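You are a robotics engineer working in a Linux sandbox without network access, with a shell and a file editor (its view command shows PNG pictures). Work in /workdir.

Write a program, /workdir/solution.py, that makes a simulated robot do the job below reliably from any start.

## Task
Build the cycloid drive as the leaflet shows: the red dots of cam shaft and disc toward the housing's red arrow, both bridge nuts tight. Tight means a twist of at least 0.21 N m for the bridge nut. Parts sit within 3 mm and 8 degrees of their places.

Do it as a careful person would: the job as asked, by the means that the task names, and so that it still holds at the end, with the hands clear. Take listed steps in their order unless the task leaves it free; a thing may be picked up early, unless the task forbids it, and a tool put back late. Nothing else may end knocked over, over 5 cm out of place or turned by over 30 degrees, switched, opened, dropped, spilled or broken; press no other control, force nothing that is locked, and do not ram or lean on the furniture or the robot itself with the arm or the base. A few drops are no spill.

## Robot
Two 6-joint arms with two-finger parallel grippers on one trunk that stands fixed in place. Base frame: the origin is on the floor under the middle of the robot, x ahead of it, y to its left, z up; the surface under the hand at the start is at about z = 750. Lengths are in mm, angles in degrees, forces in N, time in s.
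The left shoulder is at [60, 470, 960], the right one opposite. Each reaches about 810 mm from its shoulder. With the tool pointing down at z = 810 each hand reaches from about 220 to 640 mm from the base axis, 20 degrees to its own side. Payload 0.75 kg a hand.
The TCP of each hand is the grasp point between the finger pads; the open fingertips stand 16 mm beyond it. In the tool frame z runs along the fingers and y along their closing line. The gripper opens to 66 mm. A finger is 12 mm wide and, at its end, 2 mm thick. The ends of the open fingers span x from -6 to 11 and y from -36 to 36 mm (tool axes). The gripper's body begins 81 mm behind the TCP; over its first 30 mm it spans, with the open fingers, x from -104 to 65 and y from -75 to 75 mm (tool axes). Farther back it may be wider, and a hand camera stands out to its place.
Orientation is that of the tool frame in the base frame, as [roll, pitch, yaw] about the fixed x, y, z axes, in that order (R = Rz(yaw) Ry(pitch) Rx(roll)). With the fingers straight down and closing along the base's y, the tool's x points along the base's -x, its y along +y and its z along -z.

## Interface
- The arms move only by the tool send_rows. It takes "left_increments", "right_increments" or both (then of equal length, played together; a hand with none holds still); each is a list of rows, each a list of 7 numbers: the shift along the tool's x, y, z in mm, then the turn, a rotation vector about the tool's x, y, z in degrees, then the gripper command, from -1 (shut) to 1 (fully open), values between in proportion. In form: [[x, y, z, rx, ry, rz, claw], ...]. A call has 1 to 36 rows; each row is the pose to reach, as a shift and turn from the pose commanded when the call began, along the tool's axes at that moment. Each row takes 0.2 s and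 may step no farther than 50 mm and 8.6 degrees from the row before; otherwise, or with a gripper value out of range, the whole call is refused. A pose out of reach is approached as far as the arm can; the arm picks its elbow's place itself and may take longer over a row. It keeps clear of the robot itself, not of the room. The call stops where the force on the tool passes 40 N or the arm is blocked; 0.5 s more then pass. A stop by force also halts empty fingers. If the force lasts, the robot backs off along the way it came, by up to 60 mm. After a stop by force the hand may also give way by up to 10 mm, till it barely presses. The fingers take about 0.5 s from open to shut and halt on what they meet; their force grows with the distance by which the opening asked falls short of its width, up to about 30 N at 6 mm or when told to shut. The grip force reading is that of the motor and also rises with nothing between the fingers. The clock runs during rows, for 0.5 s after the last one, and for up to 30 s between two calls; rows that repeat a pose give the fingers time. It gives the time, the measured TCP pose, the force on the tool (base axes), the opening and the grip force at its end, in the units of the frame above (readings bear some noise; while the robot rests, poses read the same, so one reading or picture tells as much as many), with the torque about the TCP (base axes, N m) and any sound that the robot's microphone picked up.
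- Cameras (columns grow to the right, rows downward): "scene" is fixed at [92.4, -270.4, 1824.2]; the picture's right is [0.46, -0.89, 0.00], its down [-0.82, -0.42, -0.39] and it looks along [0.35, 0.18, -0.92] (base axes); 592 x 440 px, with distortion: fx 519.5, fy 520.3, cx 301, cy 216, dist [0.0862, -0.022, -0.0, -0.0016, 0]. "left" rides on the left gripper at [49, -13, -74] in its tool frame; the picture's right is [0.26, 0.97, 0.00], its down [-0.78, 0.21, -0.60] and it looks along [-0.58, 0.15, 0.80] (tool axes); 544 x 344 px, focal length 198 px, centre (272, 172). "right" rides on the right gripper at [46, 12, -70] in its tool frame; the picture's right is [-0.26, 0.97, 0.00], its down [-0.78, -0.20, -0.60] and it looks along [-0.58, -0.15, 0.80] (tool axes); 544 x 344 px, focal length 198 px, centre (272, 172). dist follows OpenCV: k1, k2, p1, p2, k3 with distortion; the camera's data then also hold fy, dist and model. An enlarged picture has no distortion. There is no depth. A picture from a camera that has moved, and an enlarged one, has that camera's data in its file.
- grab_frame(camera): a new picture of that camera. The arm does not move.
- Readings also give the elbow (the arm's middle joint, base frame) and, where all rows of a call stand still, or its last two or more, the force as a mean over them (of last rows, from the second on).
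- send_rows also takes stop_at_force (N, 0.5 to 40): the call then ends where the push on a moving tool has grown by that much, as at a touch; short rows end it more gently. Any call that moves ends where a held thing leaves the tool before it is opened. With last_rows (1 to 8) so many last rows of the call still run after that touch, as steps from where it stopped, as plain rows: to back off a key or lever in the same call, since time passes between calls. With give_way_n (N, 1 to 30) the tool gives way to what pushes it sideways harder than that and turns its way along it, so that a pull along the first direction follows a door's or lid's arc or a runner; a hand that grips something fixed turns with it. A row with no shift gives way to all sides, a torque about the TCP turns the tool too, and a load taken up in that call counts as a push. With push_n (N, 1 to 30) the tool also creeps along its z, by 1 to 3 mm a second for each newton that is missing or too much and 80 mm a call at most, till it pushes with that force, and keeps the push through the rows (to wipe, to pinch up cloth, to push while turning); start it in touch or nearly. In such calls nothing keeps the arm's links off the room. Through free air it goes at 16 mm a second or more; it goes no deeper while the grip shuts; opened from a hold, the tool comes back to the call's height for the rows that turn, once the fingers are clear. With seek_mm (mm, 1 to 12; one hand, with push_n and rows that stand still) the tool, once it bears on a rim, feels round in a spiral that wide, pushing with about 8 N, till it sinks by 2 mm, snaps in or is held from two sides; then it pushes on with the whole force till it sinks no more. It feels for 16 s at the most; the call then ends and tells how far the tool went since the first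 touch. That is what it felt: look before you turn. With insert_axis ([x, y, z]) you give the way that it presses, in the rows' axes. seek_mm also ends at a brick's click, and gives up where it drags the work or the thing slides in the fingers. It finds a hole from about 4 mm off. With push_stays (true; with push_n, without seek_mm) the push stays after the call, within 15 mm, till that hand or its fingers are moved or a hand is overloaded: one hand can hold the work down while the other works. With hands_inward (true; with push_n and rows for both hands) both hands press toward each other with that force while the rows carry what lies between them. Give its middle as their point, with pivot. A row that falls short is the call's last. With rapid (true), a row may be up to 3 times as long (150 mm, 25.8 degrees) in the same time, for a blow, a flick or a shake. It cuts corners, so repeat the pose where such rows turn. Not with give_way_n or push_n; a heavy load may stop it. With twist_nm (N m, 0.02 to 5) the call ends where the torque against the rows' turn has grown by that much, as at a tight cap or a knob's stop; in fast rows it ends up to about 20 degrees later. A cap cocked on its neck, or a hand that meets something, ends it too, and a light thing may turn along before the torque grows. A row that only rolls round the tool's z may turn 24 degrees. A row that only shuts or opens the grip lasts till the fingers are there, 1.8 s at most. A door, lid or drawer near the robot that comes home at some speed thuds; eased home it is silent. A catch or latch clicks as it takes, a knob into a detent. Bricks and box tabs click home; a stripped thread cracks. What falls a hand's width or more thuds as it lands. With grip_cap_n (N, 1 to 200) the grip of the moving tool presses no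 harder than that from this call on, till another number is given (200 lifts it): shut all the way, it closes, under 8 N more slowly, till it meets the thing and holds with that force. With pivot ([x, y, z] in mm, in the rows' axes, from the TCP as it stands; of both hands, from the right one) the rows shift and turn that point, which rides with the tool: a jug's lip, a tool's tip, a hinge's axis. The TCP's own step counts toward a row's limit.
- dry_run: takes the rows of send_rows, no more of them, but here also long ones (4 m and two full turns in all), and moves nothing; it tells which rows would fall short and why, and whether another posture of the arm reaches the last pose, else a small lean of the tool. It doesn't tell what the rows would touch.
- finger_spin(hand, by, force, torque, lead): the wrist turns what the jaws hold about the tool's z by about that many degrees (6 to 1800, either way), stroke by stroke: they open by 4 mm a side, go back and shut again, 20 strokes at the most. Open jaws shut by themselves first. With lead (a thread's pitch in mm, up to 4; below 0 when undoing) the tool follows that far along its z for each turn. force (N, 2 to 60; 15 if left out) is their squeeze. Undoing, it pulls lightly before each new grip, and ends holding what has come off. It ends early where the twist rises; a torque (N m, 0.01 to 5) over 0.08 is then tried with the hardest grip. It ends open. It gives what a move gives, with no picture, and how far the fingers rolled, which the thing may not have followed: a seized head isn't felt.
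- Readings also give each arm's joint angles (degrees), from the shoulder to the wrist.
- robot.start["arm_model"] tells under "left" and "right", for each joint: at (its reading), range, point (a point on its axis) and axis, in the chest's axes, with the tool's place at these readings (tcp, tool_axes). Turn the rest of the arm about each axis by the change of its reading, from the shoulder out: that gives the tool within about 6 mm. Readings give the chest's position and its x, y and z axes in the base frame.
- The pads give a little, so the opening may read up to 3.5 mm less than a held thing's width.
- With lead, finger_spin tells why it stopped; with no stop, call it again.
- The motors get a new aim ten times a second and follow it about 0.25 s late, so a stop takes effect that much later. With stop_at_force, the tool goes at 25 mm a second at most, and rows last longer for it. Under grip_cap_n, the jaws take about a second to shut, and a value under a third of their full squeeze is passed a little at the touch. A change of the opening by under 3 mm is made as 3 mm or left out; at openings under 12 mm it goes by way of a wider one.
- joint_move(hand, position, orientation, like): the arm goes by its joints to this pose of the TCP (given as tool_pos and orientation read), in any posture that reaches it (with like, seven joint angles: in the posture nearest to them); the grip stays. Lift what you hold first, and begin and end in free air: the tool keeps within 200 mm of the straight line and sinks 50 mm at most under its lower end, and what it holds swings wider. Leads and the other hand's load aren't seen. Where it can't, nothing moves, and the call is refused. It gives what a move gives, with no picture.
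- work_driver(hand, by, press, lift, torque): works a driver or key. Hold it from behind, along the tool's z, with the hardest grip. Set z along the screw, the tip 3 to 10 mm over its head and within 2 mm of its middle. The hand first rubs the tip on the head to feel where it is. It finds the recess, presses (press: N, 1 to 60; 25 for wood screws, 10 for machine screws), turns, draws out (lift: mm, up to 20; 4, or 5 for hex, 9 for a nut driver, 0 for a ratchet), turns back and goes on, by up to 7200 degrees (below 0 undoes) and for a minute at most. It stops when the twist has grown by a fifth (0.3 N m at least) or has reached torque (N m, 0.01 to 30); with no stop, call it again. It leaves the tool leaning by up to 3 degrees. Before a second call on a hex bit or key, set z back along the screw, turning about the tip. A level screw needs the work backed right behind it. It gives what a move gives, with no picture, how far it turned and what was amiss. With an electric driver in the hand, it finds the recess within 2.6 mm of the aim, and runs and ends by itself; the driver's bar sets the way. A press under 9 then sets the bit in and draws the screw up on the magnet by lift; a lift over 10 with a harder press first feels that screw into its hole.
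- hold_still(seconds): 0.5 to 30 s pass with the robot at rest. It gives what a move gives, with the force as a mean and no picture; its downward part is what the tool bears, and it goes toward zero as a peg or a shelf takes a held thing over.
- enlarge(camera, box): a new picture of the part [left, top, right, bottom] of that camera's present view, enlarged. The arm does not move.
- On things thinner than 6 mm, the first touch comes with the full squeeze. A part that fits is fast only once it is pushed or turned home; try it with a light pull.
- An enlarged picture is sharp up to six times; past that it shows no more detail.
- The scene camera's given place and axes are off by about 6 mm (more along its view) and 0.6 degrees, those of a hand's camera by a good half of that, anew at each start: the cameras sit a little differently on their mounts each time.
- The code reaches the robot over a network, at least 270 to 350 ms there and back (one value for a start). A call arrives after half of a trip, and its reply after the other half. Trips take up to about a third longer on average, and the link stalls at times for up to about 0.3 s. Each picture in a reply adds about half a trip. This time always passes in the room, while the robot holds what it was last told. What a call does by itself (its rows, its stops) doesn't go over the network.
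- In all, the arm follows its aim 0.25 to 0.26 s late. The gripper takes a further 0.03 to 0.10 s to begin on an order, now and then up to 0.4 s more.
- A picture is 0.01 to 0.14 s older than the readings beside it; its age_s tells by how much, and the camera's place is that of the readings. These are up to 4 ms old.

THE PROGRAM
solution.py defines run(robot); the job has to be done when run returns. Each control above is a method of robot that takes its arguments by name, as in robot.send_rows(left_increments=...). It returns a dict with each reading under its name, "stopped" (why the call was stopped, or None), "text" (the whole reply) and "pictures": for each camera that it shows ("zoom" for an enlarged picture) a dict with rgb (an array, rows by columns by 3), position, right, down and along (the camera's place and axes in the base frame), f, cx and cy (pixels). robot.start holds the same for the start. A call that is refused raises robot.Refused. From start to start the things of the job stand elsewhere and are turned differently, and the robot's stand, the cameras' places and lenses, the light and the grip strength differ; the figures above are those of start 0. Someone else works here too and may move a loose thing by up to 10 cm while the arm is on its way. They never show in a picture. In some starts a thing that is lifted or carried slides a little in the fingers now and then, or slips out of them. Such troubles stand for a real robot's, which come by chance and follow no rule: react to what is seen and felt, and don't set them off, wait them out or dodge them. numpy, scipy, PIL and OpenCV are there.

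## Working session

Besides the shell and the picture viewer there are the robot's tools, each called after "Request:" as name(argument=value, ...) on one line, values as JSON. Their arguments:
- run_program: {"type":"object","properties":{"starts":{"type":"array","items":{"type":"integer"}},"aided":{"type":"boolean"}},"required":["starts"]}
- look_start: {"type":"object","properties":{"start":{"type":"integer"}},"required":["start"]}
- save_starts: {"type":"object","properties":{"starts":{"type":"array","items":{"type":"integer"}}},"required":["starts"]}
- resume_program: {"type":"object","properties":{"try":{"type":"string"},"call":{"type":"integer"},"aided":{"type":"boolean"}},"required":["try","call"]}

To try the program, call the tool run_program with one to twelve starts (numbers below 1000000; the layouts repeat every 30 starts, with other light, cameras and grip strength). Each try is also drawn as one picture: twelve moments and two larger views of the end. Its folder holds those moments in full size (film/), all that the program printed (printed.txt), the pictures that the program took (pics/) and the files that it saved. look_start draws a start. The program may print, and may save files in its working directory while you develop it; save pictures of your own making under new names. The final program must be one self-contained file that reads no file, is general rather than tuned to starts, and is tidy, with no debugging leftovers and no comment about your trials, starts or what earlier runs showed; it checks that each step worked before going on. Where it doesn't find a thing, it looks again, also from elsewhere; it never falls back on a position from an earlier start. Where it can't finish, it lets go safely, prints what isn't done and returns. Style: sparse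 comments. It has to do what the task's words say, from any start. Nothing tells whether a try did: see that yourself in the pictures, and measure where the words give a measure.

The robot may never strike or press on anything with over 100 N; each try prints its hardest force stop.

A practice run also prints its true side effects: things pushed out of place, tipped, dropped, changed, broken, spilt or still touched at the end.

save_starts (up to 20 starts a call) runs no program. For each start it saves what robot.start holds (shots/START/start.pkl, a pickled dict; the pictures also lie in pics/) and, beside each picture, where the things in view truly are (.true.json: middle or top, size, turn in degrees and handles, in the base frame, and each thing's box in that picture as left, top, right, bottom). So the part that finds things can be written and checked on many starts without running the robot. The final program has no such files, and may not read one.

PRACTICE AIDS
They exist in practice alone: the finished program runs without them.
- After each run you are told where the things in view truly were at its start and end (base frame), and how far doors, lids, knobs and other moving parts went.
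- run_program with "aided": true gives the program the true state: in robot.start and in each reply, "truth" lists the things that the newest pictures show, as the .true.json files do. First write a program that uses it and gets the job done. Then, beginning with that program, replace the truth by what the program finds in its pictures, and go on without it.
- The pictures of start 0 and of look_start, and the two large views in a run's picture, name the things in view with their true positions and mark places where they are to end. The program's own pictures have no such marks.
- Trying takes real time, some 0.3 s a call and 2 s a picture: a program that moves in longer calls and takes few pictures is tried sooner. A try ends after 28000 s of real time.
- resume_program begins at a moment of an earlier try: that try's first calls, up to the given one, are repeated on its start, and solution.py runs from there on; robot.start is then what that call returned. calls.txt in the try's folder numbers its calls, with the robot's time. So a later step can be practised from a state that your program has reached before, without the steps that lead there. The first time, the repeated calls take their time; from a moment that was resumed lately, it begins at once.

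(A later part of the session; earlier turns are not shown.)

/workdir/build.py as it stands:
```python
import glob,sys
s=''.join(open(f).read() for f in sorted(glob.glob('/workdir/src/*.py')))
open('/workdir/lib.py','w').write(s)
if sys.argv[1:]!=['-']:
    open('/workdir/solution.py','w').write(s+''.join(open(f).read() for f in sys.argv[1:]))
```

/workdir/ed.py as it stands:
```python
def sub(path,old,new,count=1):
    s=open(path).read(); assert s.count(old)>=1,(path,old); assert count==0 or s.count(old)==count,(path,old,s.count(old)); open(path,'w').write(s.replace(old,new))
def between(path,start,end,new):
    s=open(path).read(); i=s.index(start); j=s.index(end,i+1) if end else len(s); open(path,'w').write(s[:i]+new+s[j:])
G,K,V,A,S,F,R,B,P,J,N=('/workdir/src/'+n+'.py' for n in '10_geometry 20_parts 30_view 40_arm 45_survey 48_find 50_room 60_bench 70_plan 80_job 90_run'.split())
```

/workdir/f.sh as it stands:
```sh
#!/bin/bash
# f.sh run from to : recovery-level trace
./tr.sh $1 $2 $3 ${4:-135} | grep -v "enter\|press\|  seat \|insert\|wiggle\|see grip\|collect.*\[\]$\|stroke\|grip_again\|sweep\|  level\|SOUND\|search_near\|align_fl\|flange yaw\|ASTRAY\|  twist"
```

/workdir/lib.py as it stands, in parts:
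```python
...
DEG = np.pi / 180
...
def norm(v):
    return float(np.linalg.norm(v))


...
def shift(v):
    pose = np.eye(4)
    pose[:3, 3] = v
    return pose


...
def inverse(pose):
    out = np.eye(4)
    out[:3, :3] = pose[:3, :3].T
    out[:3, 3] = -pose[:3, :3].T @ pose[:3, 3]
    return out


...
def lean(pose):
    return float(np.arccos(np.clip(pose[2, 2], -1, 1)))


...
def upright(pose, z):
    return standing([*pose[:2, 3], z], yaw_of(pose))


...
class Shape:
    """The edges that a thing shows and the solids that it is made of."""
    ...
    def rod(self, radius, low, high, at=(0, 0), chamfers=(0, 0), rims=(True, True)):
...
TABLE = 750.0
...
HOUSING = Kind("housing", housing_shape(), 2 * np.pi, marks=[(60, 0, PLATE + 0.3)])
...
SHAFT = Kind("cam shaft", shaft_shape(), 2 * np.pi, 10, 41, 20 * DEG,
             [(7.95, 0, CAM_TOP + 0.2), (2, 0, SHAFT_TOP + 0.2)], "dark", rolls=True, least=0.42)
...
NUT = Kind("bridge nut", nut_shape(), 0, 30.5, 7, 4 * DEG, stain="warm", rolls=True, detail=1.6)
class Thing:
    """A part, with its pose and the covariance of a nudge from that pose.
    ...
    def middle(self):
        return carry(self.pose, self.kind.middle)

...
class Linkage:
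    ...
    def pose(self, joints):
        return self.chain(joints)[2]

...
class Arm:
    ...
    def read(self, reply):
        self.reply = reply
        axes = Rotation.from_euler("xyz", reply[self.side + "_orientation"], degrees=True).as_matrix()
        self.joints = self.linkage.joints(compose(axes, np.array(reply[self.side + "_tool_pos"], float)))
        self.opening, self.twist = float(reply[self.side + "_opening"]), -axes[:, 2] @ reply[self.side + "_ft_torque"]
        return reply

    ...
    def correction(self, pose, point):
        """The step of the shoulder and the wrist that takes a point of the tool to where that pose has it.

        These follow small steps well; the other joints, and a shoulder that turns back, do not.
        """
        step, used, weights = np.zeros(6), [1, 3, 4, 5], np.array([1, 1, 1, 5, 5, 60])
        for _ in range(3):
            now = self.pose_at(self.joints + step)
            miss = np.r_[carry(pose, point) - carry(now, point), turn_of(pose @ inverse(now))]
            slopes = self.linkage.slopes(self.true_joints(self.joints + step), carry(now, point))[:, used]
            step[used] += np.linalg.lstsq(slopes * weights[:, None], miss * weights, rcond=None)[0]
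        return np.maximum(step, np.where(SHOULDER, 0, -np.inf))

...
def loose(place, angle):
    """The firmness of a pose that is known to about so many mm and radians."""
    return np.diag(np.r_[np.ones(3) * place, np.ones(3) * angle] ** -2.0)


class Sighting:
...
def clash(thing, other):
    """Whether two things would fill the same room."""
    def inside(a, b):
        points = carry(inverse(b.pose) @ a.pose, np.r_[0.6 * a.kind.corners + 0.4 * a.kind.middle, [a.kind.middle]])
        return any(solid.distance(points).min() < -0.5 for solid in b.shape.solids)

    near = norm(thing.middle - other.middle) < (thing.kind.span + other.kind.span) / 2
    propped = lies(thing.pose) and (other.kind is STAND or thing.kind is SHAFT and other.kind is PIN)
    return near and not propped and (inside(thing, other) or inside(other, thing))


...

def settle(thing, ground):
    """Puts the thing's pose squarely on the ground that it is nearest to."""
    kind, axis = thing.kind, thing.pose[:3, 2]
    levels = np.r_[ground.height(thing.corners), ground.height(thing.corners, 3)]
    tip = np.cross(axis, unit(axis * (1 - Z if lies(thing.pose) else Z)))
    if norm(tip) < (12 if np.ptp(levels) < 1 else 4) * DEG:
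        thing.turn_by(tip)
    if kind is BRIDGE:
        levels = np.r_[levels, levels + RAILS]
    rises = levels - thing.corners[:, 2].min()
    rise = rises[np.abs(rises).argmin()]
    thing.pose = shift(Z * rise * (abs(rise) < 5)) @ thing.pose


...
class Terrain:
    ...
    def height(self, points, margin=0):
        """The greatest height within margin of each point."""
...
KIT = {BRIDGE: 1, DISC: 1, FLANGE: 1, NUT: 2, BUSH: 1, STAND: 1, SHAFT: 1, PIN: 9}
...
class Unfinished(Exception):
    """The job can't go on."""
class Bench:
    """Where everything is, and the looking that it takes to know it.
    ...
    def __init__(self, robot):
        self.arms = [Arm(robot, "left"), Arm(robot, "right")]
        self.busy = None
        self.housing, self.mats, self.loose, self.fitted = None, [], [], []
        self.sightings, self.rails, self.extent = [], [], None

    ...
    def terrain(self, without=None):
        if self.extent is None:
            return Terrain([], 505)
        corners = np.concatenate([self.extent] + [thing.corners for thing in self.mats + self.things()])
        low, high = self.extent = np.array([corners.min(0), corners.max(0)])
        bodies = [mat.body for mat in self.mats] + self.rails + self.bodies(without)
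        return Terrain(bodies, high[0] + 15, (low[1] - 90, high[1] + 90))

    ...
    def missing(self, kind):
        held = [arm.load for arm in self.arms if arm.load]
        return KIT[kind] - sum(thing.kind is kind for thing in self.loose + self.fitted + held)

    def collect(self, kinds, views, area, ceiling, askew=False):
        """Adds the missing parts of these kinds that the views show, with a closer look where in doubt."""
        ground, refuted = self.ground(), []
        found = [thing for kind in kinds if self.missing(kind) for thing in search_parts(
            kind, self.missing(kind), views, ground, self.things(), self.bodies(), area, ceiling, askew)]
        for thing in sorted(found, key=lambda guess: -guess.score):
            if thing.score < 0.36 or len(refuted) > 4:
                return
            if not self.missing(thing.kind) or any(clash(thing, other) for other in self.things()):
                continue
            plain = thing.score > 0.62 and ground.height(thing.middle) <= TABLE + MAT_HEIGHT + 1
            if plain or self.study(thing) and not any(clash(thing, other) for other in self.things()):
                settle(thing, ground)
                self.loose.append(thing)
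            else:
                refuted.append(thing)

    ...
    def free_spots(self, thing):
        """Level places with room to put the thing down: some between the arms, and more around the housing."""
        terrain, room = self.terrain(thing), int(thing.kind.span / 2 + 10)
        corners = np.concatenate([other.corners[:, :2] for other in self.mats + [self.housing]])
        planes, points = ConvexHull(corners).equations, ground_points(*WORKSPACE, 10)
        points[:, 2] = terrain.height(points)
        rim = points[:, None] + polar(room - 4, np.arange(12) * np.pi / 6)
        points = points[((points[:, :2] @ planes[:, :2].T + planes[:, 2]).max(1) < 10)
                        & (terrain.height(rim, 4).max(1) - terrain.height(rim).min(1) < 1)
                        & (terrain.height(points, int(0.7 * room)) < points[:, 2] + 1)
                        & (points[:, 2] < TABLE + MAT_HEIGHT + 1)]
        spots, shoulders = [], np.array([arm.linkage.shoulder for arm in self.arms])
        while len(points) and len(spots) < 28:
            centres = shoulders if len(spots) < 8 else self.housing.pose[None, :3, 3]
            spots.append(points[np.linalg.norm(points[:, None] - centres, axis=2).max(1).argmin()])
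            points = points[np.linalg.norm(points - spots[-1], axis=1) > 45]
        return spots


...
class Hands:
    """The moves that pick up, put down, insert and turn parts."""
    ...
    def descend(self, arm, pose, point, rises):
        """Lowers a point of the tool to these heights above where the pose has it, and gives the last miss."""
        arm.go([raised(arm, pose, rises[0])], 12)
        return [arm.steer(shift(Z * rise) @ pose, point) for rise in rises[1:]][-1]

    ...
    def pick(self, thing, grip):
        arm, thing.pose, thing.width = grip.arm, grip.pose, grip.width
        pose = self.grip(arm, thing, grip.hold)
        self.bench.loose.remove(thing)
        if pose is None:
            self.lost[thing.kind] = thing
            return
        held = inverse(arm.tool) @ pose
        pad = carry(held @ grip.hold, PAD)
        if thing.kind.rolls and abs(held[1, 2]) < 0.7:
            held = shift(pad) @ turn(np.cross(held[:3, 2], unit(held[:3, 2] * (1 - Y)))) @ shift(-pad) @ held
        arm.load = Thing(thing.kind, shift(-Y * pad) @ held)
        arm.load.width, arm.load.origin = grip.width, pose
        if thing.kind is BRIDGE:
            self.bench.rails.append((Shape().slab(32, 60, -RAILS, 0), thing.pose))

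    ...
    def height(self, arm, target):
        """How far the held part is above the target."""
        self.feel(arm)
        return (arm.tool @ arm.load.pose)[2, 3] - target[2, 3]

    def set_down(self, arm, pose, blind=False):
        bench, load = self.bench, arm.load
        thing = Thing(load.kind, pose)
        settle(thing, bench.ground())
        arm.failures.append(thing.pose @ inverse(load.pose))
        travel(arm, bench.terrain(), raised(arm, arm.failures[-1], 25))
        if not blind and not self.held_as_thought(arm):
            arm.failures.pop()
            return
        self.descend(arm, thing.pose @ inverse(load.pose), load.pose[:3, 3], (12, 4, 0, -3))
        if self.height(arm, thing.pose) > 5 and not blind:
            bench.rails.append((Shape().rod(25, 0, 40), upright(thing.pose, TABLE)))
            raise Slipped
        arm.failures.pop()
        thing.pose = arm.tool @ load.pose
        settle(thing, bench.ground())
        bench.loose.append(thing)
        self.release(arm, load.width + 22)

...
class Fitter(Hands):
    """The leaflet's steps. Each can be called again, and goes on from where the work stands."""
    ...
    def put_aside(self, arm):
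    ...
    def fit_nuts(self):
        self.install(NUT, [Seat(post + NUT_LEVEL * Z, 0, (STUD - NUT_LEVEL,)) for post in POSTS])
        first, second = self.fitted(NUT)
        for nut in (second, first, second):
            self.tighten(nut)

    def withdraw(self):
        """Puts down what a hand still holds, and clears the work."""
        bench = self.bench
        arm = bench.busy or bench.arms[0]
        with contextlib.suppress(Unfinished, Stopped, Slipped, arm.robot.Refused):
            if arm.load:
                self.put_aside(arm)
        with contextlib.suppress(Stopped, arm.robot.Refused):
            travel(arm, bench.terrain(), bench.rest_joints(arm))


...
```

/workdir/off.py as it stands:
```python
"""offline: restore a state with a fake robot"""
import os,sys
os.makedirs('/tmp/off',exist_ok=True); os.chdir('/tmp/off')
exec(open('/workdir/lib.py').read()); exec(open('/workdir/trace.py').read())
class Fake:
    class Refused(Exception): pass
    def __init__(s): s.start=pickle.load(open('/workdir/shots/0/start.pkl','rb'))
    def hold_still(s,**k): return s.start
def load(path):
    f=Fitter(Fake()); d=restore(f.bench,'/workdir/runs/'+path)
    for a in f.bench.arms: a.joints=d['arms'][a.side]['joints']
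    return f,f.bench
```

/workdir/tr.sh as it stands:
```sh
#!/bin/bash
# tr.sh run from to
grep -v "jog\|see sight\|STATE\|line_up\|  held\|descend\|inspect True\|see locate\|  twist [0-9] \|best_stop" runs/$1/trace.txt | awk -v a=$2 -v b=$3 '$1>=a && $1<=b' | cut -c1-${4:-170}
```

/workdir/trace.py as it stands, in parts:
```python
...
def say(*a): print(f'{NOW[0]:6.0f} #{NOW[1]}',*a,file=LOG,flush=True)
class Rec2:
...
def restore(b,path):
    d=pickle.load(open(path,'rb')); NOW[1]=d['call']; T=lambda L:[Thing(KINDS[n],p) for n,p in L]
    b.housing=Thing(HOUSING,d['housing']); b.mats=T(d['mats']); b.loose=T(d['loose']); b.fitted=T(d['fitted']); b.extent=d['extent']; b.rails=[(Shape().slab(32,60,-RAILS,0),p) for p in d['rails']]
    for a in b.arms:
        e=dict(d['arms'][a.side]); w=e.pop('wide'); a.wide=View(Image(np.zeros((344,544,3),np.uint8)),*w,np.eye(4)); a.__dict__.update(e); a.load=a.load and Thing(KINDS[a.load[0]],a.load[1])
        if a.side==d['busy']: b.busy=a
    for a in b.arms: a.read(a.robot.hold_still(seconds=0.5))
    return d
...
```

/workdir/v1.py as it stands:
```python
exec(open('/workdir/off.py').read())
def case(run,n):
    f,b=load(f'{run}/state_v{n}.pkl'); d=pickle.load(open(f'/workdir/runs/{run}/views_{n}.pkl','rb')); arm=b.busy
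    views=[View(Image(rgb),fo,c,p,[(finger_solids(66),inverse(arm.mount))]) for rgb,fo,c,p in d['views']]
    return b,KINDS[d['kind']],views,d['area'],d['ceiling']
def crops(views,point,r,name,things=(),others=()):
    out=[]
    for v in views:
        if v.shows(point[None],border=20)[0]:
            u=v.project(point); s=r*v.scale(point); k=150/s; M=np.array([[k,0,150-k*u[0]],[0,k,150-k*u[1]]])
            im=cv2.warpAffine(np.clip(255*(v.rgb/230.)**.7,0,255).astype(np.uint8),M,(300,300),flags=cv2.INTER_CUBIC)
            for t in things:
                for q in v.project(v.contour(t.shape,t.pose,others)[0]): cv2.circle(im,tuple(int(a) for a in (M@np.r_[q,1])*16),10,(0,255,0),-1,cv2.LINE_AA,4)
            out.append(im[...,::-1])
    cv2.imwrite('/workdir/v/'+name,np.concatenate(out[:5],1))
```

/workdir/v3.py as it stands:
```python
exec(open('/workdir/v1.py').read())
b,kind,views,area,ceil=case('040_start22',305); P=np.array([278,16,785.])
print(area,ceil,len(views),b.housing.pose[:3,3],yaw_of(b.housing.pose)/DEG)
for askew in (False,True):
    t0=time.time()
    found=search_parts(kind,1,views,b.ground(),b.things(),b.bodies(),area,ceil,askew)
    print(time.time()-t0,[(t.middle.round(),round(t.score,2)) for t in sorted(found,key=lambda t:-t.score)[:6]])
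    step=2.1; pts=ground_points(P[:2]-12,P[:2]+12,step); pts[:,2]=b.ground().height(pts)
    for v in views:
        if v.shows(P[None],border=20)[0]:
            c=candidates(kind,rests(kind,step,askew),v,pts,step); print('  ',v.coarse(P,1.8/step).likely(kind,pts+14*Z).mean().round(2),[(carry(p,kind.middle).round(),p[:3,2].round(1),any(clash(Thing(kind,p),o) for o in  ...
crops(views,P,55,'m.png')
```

```bash
cd /workdir; for r in 23 25; do echo == $r; ./f.sh 040_start$r 290 1400 150 | grep -v "collect"; done
```

```text
== 23
   299 #158   study ring pin k2 n2 sc 0.78 [334.04 351.86 771.66] lean 0.1 d [ 0.04 -0.42  1.38 -0.8   0.31  0.02]
   309 #162   study cam shaft k4 n2 sc 0.77 [314.3  219.07 776.29] lean 0.4 d [ 0.34  0.72 -1.56  0.37  0.07 -2.13]
   309 #162   any_grip 1.9 left width 10 at [ 0. -0. 42.] hand tilt 7
   325 #170   grip left cam shaft [314. 219. 778.] lean 0 tilt 7 [-0.31  0.13  0.78 -0.42 -0.64 -0.16] F[ 1. -1.  0.] op8.7
   336 #176 FORCED DROP cam shaft 16 28 [388.  75. 905.] [([378.0, 145.0, 759.0], 90)]
   396 #206   study cam shaft k7 n2 sc 0.60 [378.34 146.78 753.95] lean 89.9 d [-0.57  1.01 -2.07  3.22  0.14  0.27]
   396 #206   any_grip 11.1 left width 10 at [ 1.  0. 42.] hand tilt 45
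   414 #213   grip left cam shaft [378. 147. 756.] lean 90 tilt 45 [-0.51  0.5  -1.1   1.14  0.56 -0.12] F[ 0. -1.  2.] op8.8
   427 #219 FORCED DROP cam shaft 28 39 [386.  21. 898.] [([441.0, -22.0, 785.0], 90)]
   481 #250   study cam shaft k10 n2 sc 0.62 [442.27 -20.08 780.45] lean 89.3 d [ 0.31  1.37  0.77  6.82 -3.41 -0.44]
   493 #254   study cam shaft k12 n2 sc 0.61 [442.34 -20.11 780.27] lean 89.3 d [ 0.07 -0.03 -2.37 -0.57 -0.52  0.01]
   493 #254   any_grip 26.4 right width 10 at [-1.  1. 41.] hand tilt 0
   510 #262   grip right cam shaft [442. -20. 782.] lean 90 tilt 90 [ 0.3  -0.21 -1.33  0.18 -0.47  0.12] F[-3. -2. -0.] op8.8
   517 #263 STOPPED send_rows stopped in row 21 (right hand): the held thing left the tool; the commanded pose is now the measured one
   520 #265   set_down raised Stopped('stopped in row 21 (right hand): the held thing left the tool; the commanded pose is now the measured one')
   573 #293   study cam shaft k15 n2 sc 0.60 [415.37 -38.43 779.8 ] lean 88.8 d [  0.13   0.39  -0.73 -16.95 -25.8   -2.7 ]
   584 #297   study cam shaft k17 n2 sc 0.55 [415.08 -38.   779.01] lean 88.4 d [-0.4   0.53 -4.1   4.79  3.47 -0.22]
   584 #297   any_grip 21.8 right width 10 at [-1. -1. 41.] hand tilt 0
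   599 #304   grip right cam shaft [415. -38. 782.] lean 90 tilt 90 [ 0.35  0.6   0.1   0.54 -0.05  0.06] F[-2. -3.  3.] op8.8
   605 #306   inspect False [ 3.13  0.12 11.95] [-1.  -0.  -0.1]
   605 #306   set_down [300.    -7.85 756.  ] 90 0
   625 #314   set_down [ 400.31 -180.31  764.  ] 90 0
   638 #318   study cam shaft k22 n2 sc 0.54 [ 414.4  -203.46  760.27] lean 90.0 d [ -6.55  -4.25  -4.15  28.29 -28.21   0.34]
   638 #318   any_grip 16.0 right width 10 at [ 1. -0. 42.] hand tilt 38
   655 #325   grip right cam shaft [ 414. -203.  764.] lean 90 tilt 52 [-0.67 -0.58 -0.8  -0.06  0.38  0.14] F[-1. -1.  2.] op8.8
   665 #331 FORCED DROP cam shaft 10 31 [ 422. -209.  926.] [([417.0, -203.0, 767.0], 90)]
   702 #351   study cam shaft k25 n2 sc 0.53 [ 417.37 -201.3   760.3 ] lean 90.1 d [-0.9   1.53 -3.67 -0.27  0.44  0.43]
   702 #351   any_grip 16.5 right width 10 at [ 1. -0. 42.] hand tilt 38
   720 #358   grip right cam shaft [ 417. -201.  764.] lean 90 tilt 52 [-0.26 -0.62 -0.56 -0.19  0.14  0.08] F[-3. -2.  5.] op8.8
   756 #377   locate (array([-0.07, -0.27, -2.12]), 0.8) cam shaft yaw 61.1 {'shaft': 61, 'disc': -177, 'flange': 42}
   756 #377   confirm True
   756 #377   install DONE cam shaft cpu 90
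   756 #379   locate (array([-0.17, -0.34, -2.43]), 0.8) cam shaft yaw 60.3 {'shaft': 61, 'disc': -177, 'flange': 42}
   773 #385   grip right cam shaft [404. -14. 796.] lean 0 tilt 7 [-0.29 -0.8  -0.36  0.19 -0.42  0.03] F[-6. -7.  2.] op8.8
   779 #390   locate (array([ 0.06, -0.42, -2.12]), 1.0) cam shaft yaw 0.9 {'shaft': 2, 'disc': -177, 'flange': 42}
   795 #395   study bridge nut k47 n2 sc 0.88 [524.23 408.92 766.72] lean 1.0 d [-0.43 -0.51  0.46 -1.76  4.6  -0.1 ]
   795 #395   any_grip 2.2 left width 30.5 at [-1.  1.  8.] hand tilt 0
   809 #403   grip left bridge nut [524. 409. 766.] lean 0 tilt 0 [ 1.26  0.09  2.16 -0.01 -0.55 -0.17] F[-2.  1.  5.] op29.2
   819 #409 FORCED DROP bridge nut 13 29 [539. 289. 865.] [([441.0, 420.0, 759.0], 10)]
   858 #431   study bridge nut k50 n2 sc 0.88 [534.55 357.52 766.8 ] lean 0.9 d [ 0.96 -0.01  1.3  -0.24 -0.9  -0.25]
   858 #431   any_grip 2.2 left width 30.5 at [-1.  2.  8.] hand tilt 0
   872 #439   grip left bridge nut [535. 358. 766.] lean 0 tilt 0 [ 0.31  0.18  0.35 -0.17 -0.25  0.22] F[ 4. -1.  1.] op29.4
   881 #445 FORCED DROP bridge nut 9 26 [540. 316. 867.] [([441.0, 420.0, 759.0], 10)]
   926 #469   study bridge nut k53 n2 sc 0.88 [533.84 357.23 766.77] lean 0.9 d [-0.06 -0.41  1.27 -0.26 -0.81 -0.22]
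   926 #469   any_grip 2.2 left width 30.5 at [-1.  1.  8.] hand tilt 0
   938 #476   grip left bridge nut [534. 357. 766.] lean 0 tilt 0 [-0.26 -0.65 -0.19 -0.31 -0.22  0.05] F[-3.  0.  4.] op29.4
   947 #482 FORCED DROP bridge nut 7 22 [535. 357. 862.] [([441.0, 420.0, 759.0], 10)]
   985 #502   study bridge nut k56 n2 sc 0.88 [534.75 356.76 766.66] lean 1.0 d [ 0.64 -0.3   1.16 -0.34 -0.9  -0.24]
   985 #502   any_grip 2.2 left width 30.5 at [-1.  2.  8.] hand tilt 0
   999 #510   grip left bridge nut [535. 357. 766.] lean 0 tilt 0 [ 0.79  0.14  1.2   0.   -0.63 -0.07] F[-2.  1.  4.] op29.5
  1004 #513   install raised Unfinished('nut upright at the seat')
  1021 #520   set_down [300. 100. 750.] 0 True
== 25
   290 #158   study ring pin k2 n2 sc 0.77 [475.59 412.94 763.91] lean 0.5 d [ 0.85 -0.87  1.09 -0.77 -1.05 -0.03]
   299 #162   study ring pin k4 n2 sc 0.76 [292.55 422.92 756.59] lean 90.1 d [ 2.35  1.87 -0.14 -0.15 -0.27 -0.01]
   310 #166   study cam shaft k6 n2 sc 0.74 [534.55 265.76 775.96] lean 0.5 d [-1.35  0.77 -1.89  0.28  0.4   1.42]
   310 #166   any_grip 2.0 left width 10 at [ 0. -0. 42.] hand tilt 7
   324 #173   grip left cam shaft [535. 266. 778.] lean 0 tilt 7 [-1.32  0.44 -0.93 -0.06 -0.2   0.11] F[-4.  1.  3.] op8.6
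   336 #179 FORCED DROP cam shaft 26 37 [434.  57. 899.] [([511.0, 110.0, 759.0], 90)]
   393 #207   study cam shaft k9 n2 sc 0.60 [513.24 104.35 753.67] lean 89.1 d [-1.3   0.38 -2.74  0.8  -0.35  0.31]
   393 #207   any_grip 26.0 left width 18 at [ 2.  0. 18.] hand tilt 15
   413 #215   grip left cam shaft [513. 104. 756.] lean 90 tilt 90 [ 0.04 -0.23  0.17 -0.07  0.    0.26] F[-5.  4.  3.] op16.8
   434 #223   set_down [349.69 279.69 764.  ] 90 0
   444 #227   study cam shaft k13 n2 sc 0.64 [330.61 259.55 762.32] lean 89.9 d [ 0.04 -0.18 -1.82  3.25  3.35  0.06]
   444 #227   any_grip 10.9 left width 10 at [ 1. -0. 42.] hand tilt 45
   459 #234   grip left cam shaft [331. 260. 764.] lean 90 tilt 45 [ 0.3   0.33 -0.96  0.4   0.17  0.14] F[-2.  1.  3.] op9.0
   469 #240 FORCED DROP cam shaft 12 31 [301. 201. 905.] [([326.0, 262.0, 767.0], 90)]
   512 #266   study cam shaft k16 n2 sc 0.66 [329.38 257.08 762.05] lean 89.5 d [-3.7  -1.43 -2.16 -1.74 -1.   -0.49]
   512 #266   any_grip 13.9 left width 10 at [ 1. -0. 42.] hand tilt 45
   530 #273   grip left cam shaft [329. 257. 764.] lean 90 tilt 45 [-0.5   0.1  -0.76  0.65  0.72 -0.03] F[-3.  3.  5.] op9.0
   541 #279 FORCED DROP cam shaft 17 31 [303. 105. 901.] [([282.0, 152.0, 761.0], 85)]
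   606 #315   study cam shaft k19 n2 sc 0.60 [287.   147.9  759.56] lean 83.7 d [  5.08  -1.01   0.68 -32.22 -71.33  -2.13]
   618 #319   study cam shaft k21 n2 sc 0.59 [287.19 147.92 759.19] lean 83.7 d [ 0.15  0.04 -2.25 -0.21 -0.38 -0.14]
   618 #319   any_grip 10.1 left width 10 at [-0.  1. 42.] hand tilt 46
   638 #327   grip left cam shaft [287. 148. 761.] lean 84 tilt 38 [1.3  0.11 0.24 0.42 0.27 0.11] F[ 0. -1.  0.] op9.0
   665 #341   locate (array([ 0.41,  0.2 , -2.56]), 0.9) cam shaft yaw -0.8 {'shaft': 0, 'disc': -146, 'flange': -36}
   665 #341   confirm True
   665 #341   install DONE cam shaft cpu 82
   665 #343   locate (array([ 0.67, -0.21, -2.48]), 0.8) cam shaft yaw -1.0 {'shaft': 0, 'disc': -146, 'flange': -36}
   680 #347   study bridge nut k37 n2 sc 0.87 [342.29 330.76 767.58] lean 1.0 d [ 3.46 -2.18  2.08 -0.37 -0.96 -0.19]
   680 #347   any_grip 1.0 left width 30.5 at [-2.  1.  8.] hand tilt 0
   693 #354   grip left bridge nut [342. 331. 766.] lean 0 tilt 0 [-0.03  0.28 -1.07 -0.05 -0.35  0.01] F[-1.  1.  2.] op30.0
   702 #360 FORCED DROP bridge nut 8 24 [366. 284. 873.] [([341.0, 334.0, 765.0], 0)]
   742 #384   study bridge nut k40 n2 sc 0.87 [343.41 329.67 767.31] lean 1.0 d [ 1.11  0.26  1.81 -0.38 -0.94 -0.15]
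   742 #384   any_grip 1.0 left width 30.5 at [-2.  1.  8.] hand tilt 0
   755 #391   grip left bridge nut [343. 330. 766.] lean 0 tilt 0 [ 0.42 -0.61 -0.4  -0.32 -0.63 -0.08] F[-2.  2.  4.] op30.0
   766 #397 FORCED DROP bridge nut 15 20 [359.  30. 875.] [([365.0, 122.0, 757.0], 180)]
   818 #425   study bridge nut k43 n2 sc 0.87 [429.29 335.66 767.59] lean 0.9 d [ 3.58 -1.29  2.09 -0.39 -0.82 -0.15]
   818 #425   any_grip 1.0 left width 30.5 at [-2.  1.  8.] hand tilt 0
   832 #432   grip left bridge nut [429. 336. 766.] lean 0 tilt 0 [-0.42  0.37 -1.69 -0.22 -0.19 -0.19] F[-1.  0.  4.] op29.6
   842 #438 FORCED DROP bridge nut 14 19 [375.  33. 874.] [([365.0, 122.0, 757.0], 180)]
   898 #468   study bridge nut k46 n2 sc 0.88 [447.83 140.08 758.41] lean 0.8 d [-0.12  0.89  0.91 -0.6  -0.46  0.01]
   898 #468   any_grip 1.2 left width 30.5 at [-1.  2.  8.] hand tilt 0
   914 #475   grip left bridge nut [448. 140. 758.] lean 0 tilt 0 [-1.16  0.61 -1.35 -0.16  0.33 -0.17] F[-6.  6.  2.] op30.0
   918 #478   install raised Unfinished('nut upright at the seat')
   936 #485   set_down [310. 120. 750.] 0 True
```

```bash
cd /workdir; cat > /tmp/p1.py <<'E'
exec(open('/workdir/ed.py').read())
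sub(F,"    return near and not propped and (inside(thing, other) or inside(other, thing))",
      "    return near and not propped and (inside(thing, other) or other.kind is not HOUSING and inside(other, thing))")
sub(J,"""        self.descend(arm, thing.pose @ inverse(load.pose), load.pose[:3, 3], (12, 4, 0, -3))
        if self.height(arm, thing.pose) > 5 and not blind:
            bench.rails.append((Shape().rod(25, 0, 40), upright(thing.pose, TABLE)))
            raise Slipped
        arm.failures.pop()
""","""        bench.blocked.append((Shape().rod(25, 0, 40), upright(thing.pose, TABLE)))
        self.descend(arm, thing.pose @ inverse(load.pose), load.pose[:3, 3], (12, 4, 0, -3))
        if self.height(arm, thing.pose) > 5 and not blind:
            raise Slipped
        bench.blocked.pop()
        arm.failures.pop()
""")
sub(J,"self.bench.rails.append(","self.bench.blocked.append(")
sub(B,"self.sightings, self.rails, self.extent","self.sightings, self.blocked, self.extent")
sub(B,"+ self.rails +","+ self.blocked +")
sub(J,"""        with contextlib.suppress(Unfinished, Stopped, Slipped, arm.robot.Refused):
            if arm.load:
                self.put_aside(arm)
""","""        for _ in range(3):
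            with contextlib.suppress(Unfinished, Stopped, Slipped, arm.robot.Refused):
                if arm.load:
                    self.put_aside(arm)
""")
sub(B,"""        spots, shoulders = [], np.array""","""        for other in self.loose:
            if other.kind is SHAFT and other is not thing:
                points = points[np.linalg.norm((points - other.middle)[:, :2], axis=1) > 75]
        spots, shoulders = [], np.array""")
E
python3 /tmp/p1.py; sed -i 's/b\.rails/b.blocked/g' trace.py; grep -n "rails" src/* trace.py | cut -c1-120; python3 build.py -; python3 v3.py | head -3; cat > t13.py <<'E'

def start_thread(*a): raise Unfinished('nut upright at the seat')
Hands.start_thread=start_thread
def run(robot):
    f=Fitter(Rec2(robot)); b=f.bench; restore(b,'/workdir/runs/040_start25/state_f463.pkl')
    say([(t.kind.name,t.middle.round(),round(lean(t.pose)/DEG)) for t in b.loose if t.kind is NUT])
    for t in list(b.loose):
        if t.kind is NUT and t.middle[0]>400: b.loose.remove(t); b.blocked.append(t.body)
    KIT[NUT]=1
    try:
        if not any(t.kind is NUT for t in b.loose): f.lost[NUT]=Thing(NUT,shift([365,122,750]))
        f.fit_nuts()
    except Unfinished as e: print(e); f.withdraw()
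    except Exception: say(traceback.format_exc()); print('CRASH',traceback.format_exc()[-300:])
E
ls runs/040_start25/state_f*; grep collect runs/040_start25/trace.txt | tail -4 | cut -c1-150
```

```text
trace.py:122:    pickle.dump(dict(call=NOW[1],housing=b.housing.pose,mats=P(b.mats),loose=P(b.loose),fitted=P(b.fitted),
trace.py:127:    b.housing=Thing(HOUSING,d['housing']); b.mats=T(d['mats']); b.loose=T(d['loose']); b.fitted=T(d['fitted
[[ 180.   -180.72]
 [ 445.14  119.28]] 813.0999999999999 14 [293.06 -36.53 750.  ] 56.373205509115664
2.311403512954712 [(array([281.,  20., 777.]), np.float64(0.66)), (array([339., -82., 804.]), np.float64(0.33)), (array([337., -80., 804.]), np.float64(0.33)), (array([415.,  92., 756.]), np.float64(0.33)), (array([419., -36., 756.]), np.float64(0.28)), (array([294.,  64., 756.]), np.float64(0.28))]
runs/040_start25/state_f162.pkl
runs/040_start25/state_f202.pkl
runs/040_start25/state_f223.pkl
runs/040_start25/state_f262.pkl
runs/040_start25/state_f315.pkl
runs/040_start25/state_f343.pkl
runs/040_start25/state_f380.pkl
runs/040_start25/state_f420.pkl
runs/040_start25/state_f463.pkl
   804 #420   collect cpu 90 ['bridge nut'] [(426, 337, 766, 0, 0.84), (366, 118, 758, 0, 0.8)]
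   804 #420   collect cpu 90 ['bridge nut'] [(426, 337, 766, 0, 0.84), (366, 118, 758, 0, 0.8)]
   882 #463   collect cpu 95 ['bridge nut'] [(366, 118, 758, 0, 0.8), (448, 139, 758, 0, 0.84)]
   882 #463   collect cpu 95 ['bridge nut'] [(366, 118, 758, 0, 0.8), (448, 139, 758, 0, 0.84)]
```

```bash
cd /workdir; cat > /tmp/p1.py <<'E'
exec(open('/workdir/ed.py').read())
sub(F,"rise * (abs(rise) < 5))","rise * (-5 < rise < 8))")
sub(B,"""                return
            if not self.missing(thing.kind) or""","""                return
            settle(thing, ground)
            if not self.missing(thing.kind) or""")
sub(B,"""                settle(thing, ground)
                self.loose.append(thing)""","""                self.loose.append(thing)""")
E
python3 /tmp/p1.py; python3 build.py -; cat > v3.py <<'E'
exec(open('/workdir/v1.py').read())
b,kind,views,area,ceil=case('040_start22',305)
Bench.study=lambda s,t:(print('study',t.middle,t.score),True)[1]
b.collect([kind],views,area,ceil); print([t.middle for t in b.loose if t.kind is kind])
E
python3 v3.py; python3 build.py trace.py t13.py
```

```text
study [280.66  20.02 781.75] 0.6589573238498927
[array([280.66,  20.02, 781.75])]
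```

Request:
resume_program(try="040_start25", call=463, aided=true)

```text
start 25: the program ran to its end; ended at 1047 s after 68 calls; force stops 0; side effects: none; picture: runs/041_start25/film.png
truly, at the start (base frame, mm): drive housing middle [387.0, 4.0, 786.0], turned -155.0 degrees; ring pin middle [289.0, 427.0, 756.0], turned 4.0 degrees; ring pin middle [502.0, 395.0, 771.0], turned 67.0 degrees; ring pin middle [326.0, 425.0, 763.0], turned -128.0 degrees; ring pin middle [258.0, 347.0, 756.0], turned 91.0 degrees; ring pin middle [483.0, 264.0, 771.0], turned 25.0 degrees; ring pin middle [346.0, 391.0, 771.0], turned -41.0 degrees; ring pin middle [287.0, 315.0, 771.0], turned -109.0 degrees; ring pin middle [472.0, 419.0, 763.0], turned 68.0 degrees; ring pin middle [281.0, 285.0, 771.0], turned 17.0 degrees; cam shaft middle [532.0, 269.0, 778.0], turned 3.0 degrees; bronze bush middle [399.0, 156.0, 764.0], turned 128.0 degrees; lobed disc middle [303.0, -184.0, 768.0], turned 59.0 degrees; output flange middle [381.0, -393.0, 779.0], turned 169.0 degrees; bridge plate middle [460.0, -293.0, 770.0], turned -85.0 degrees; bridge nut middle [337.0, 336.0, 765.0], turned -116.0 degrees
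truly, at the end (base frame, mm): drive housing middle [387.0, 4.0, 786.0], turned -155.0 degrees; ring pin middle [289.0, 427.0, 756.0], turned 4.0 degrees; ring pin middle [503.0, 397.0, 771.0], turned 69.0 degrees; ring pin middle [326.0, 425.0, 763.0], turned -128.0 degrees; ring pin middle [258.0, 347.0, 756.0], turned 91.0 degrees; ring pin middle [347.0, 390.0, 771.0], turned -39.0 degrees; ring pin middle [290.0, 312.0, 771.0], turned -108.0 degrees; ring pin middle [472.0, 419.0, 763.0], turned 68.0 degrees; ring pin middle [269.0, 280.0, 756.0], turned 94.0 degrees; cam shaft middle [385.0, 6.0, 796.0], turned -155.0 degrees; bronze bush middle [396.0, 155.0, 763.0], turned 135.0 degrees; lobed disc middle [303.0, -183.0, 768.0], turned 59.0 degrees; output flange middle [381.0, -393.0, 779.0], turned 169.0 degrees; bridge plate middle [460.0, -293.0, 770.0], turned -85.0 degrees; bridge nut middle [355.0, -237.0, 765.0], turned -160.0 degrees; bridge nut middle [447.0, 144.0, 757.0], turned 95.0 degrees
nut upright at the seat
```

```bash
cd /workdir; ./f.sh 041_start25 0 2400 190
```

```text
   886 #465 [('bridge nut', array([366., 118., 758.]), 0), ('bridge nut', array([448., 139., 758.]), 0)]
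   899 #470   study bridge nut k0 n2 sc 0.76 [365.98 118.48 758.39] lean 179.8 d [  0.46   0.53  15.89 179.85  -0.     0.08]
   899 #470   any_grip 27.4 right width 30.5 at [-1.  0.  9.] hand tilt 45
   921 #479   grip right bridge nut [366. 118. 758.] lean 180 tilt 135 [-0.27  0.67  1.51 -0.26  0.13 -0.02] F[ 2.  4. -0.] op29.2
   941 #487   set_down [ 355.3  -234.7   773.05] 90 0
   953 #491   study bridge nut k4 n2 sc 0.74 [ 345.85 -237.65  774.02] lean 90.3 d [-4.49  3.41  1.02  0.24 -0.24  0.36]
   953 #491   any_grip 12.4 right width 30.5 at [ 0. -0.  9.] hand tilt 47
   971 #499   grip right bridge nut [ 346. -238.  773.] lean 90 tilt 45 [ 0.97 -0.16  0.36 -0.8   1.05 -0.37] F[-1. -0.  4.] op30.0
   991 #508   set_down [ 350. -240.  758.] 0 0
  1003 #512   study bridge nut k8 n2 sc 0.87 [ 350.1  -239.96  767.04] lean 1.5 d [-0.31  0.12  1.55  1.05 -1.09 -0.18]
  1003 #512   any_grip 0.5 right width 30.5 at [ 1. -1.  8.] hand tilt 0
  1016 #520   grip right bridge nut [ 350. -240.  766.] lean 0 tilt 0 [ 0.31  0.81  0.47  0.21 -0.33 -0.26] F[-3. -2.  4.] op29.2
  1024 #523   install raised Unfinished('nut upright at the seat')
  1044 #530   set_down [ 350. -240.  758.] 0 True
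```

```bash
cd /workdir; python3 build.py trace.py; rm -rf src_bak5; cp -r src src_bak5; df -h . | tail -1
```

```text
/dev/vda        252G  6.5G   75G   8% /
```

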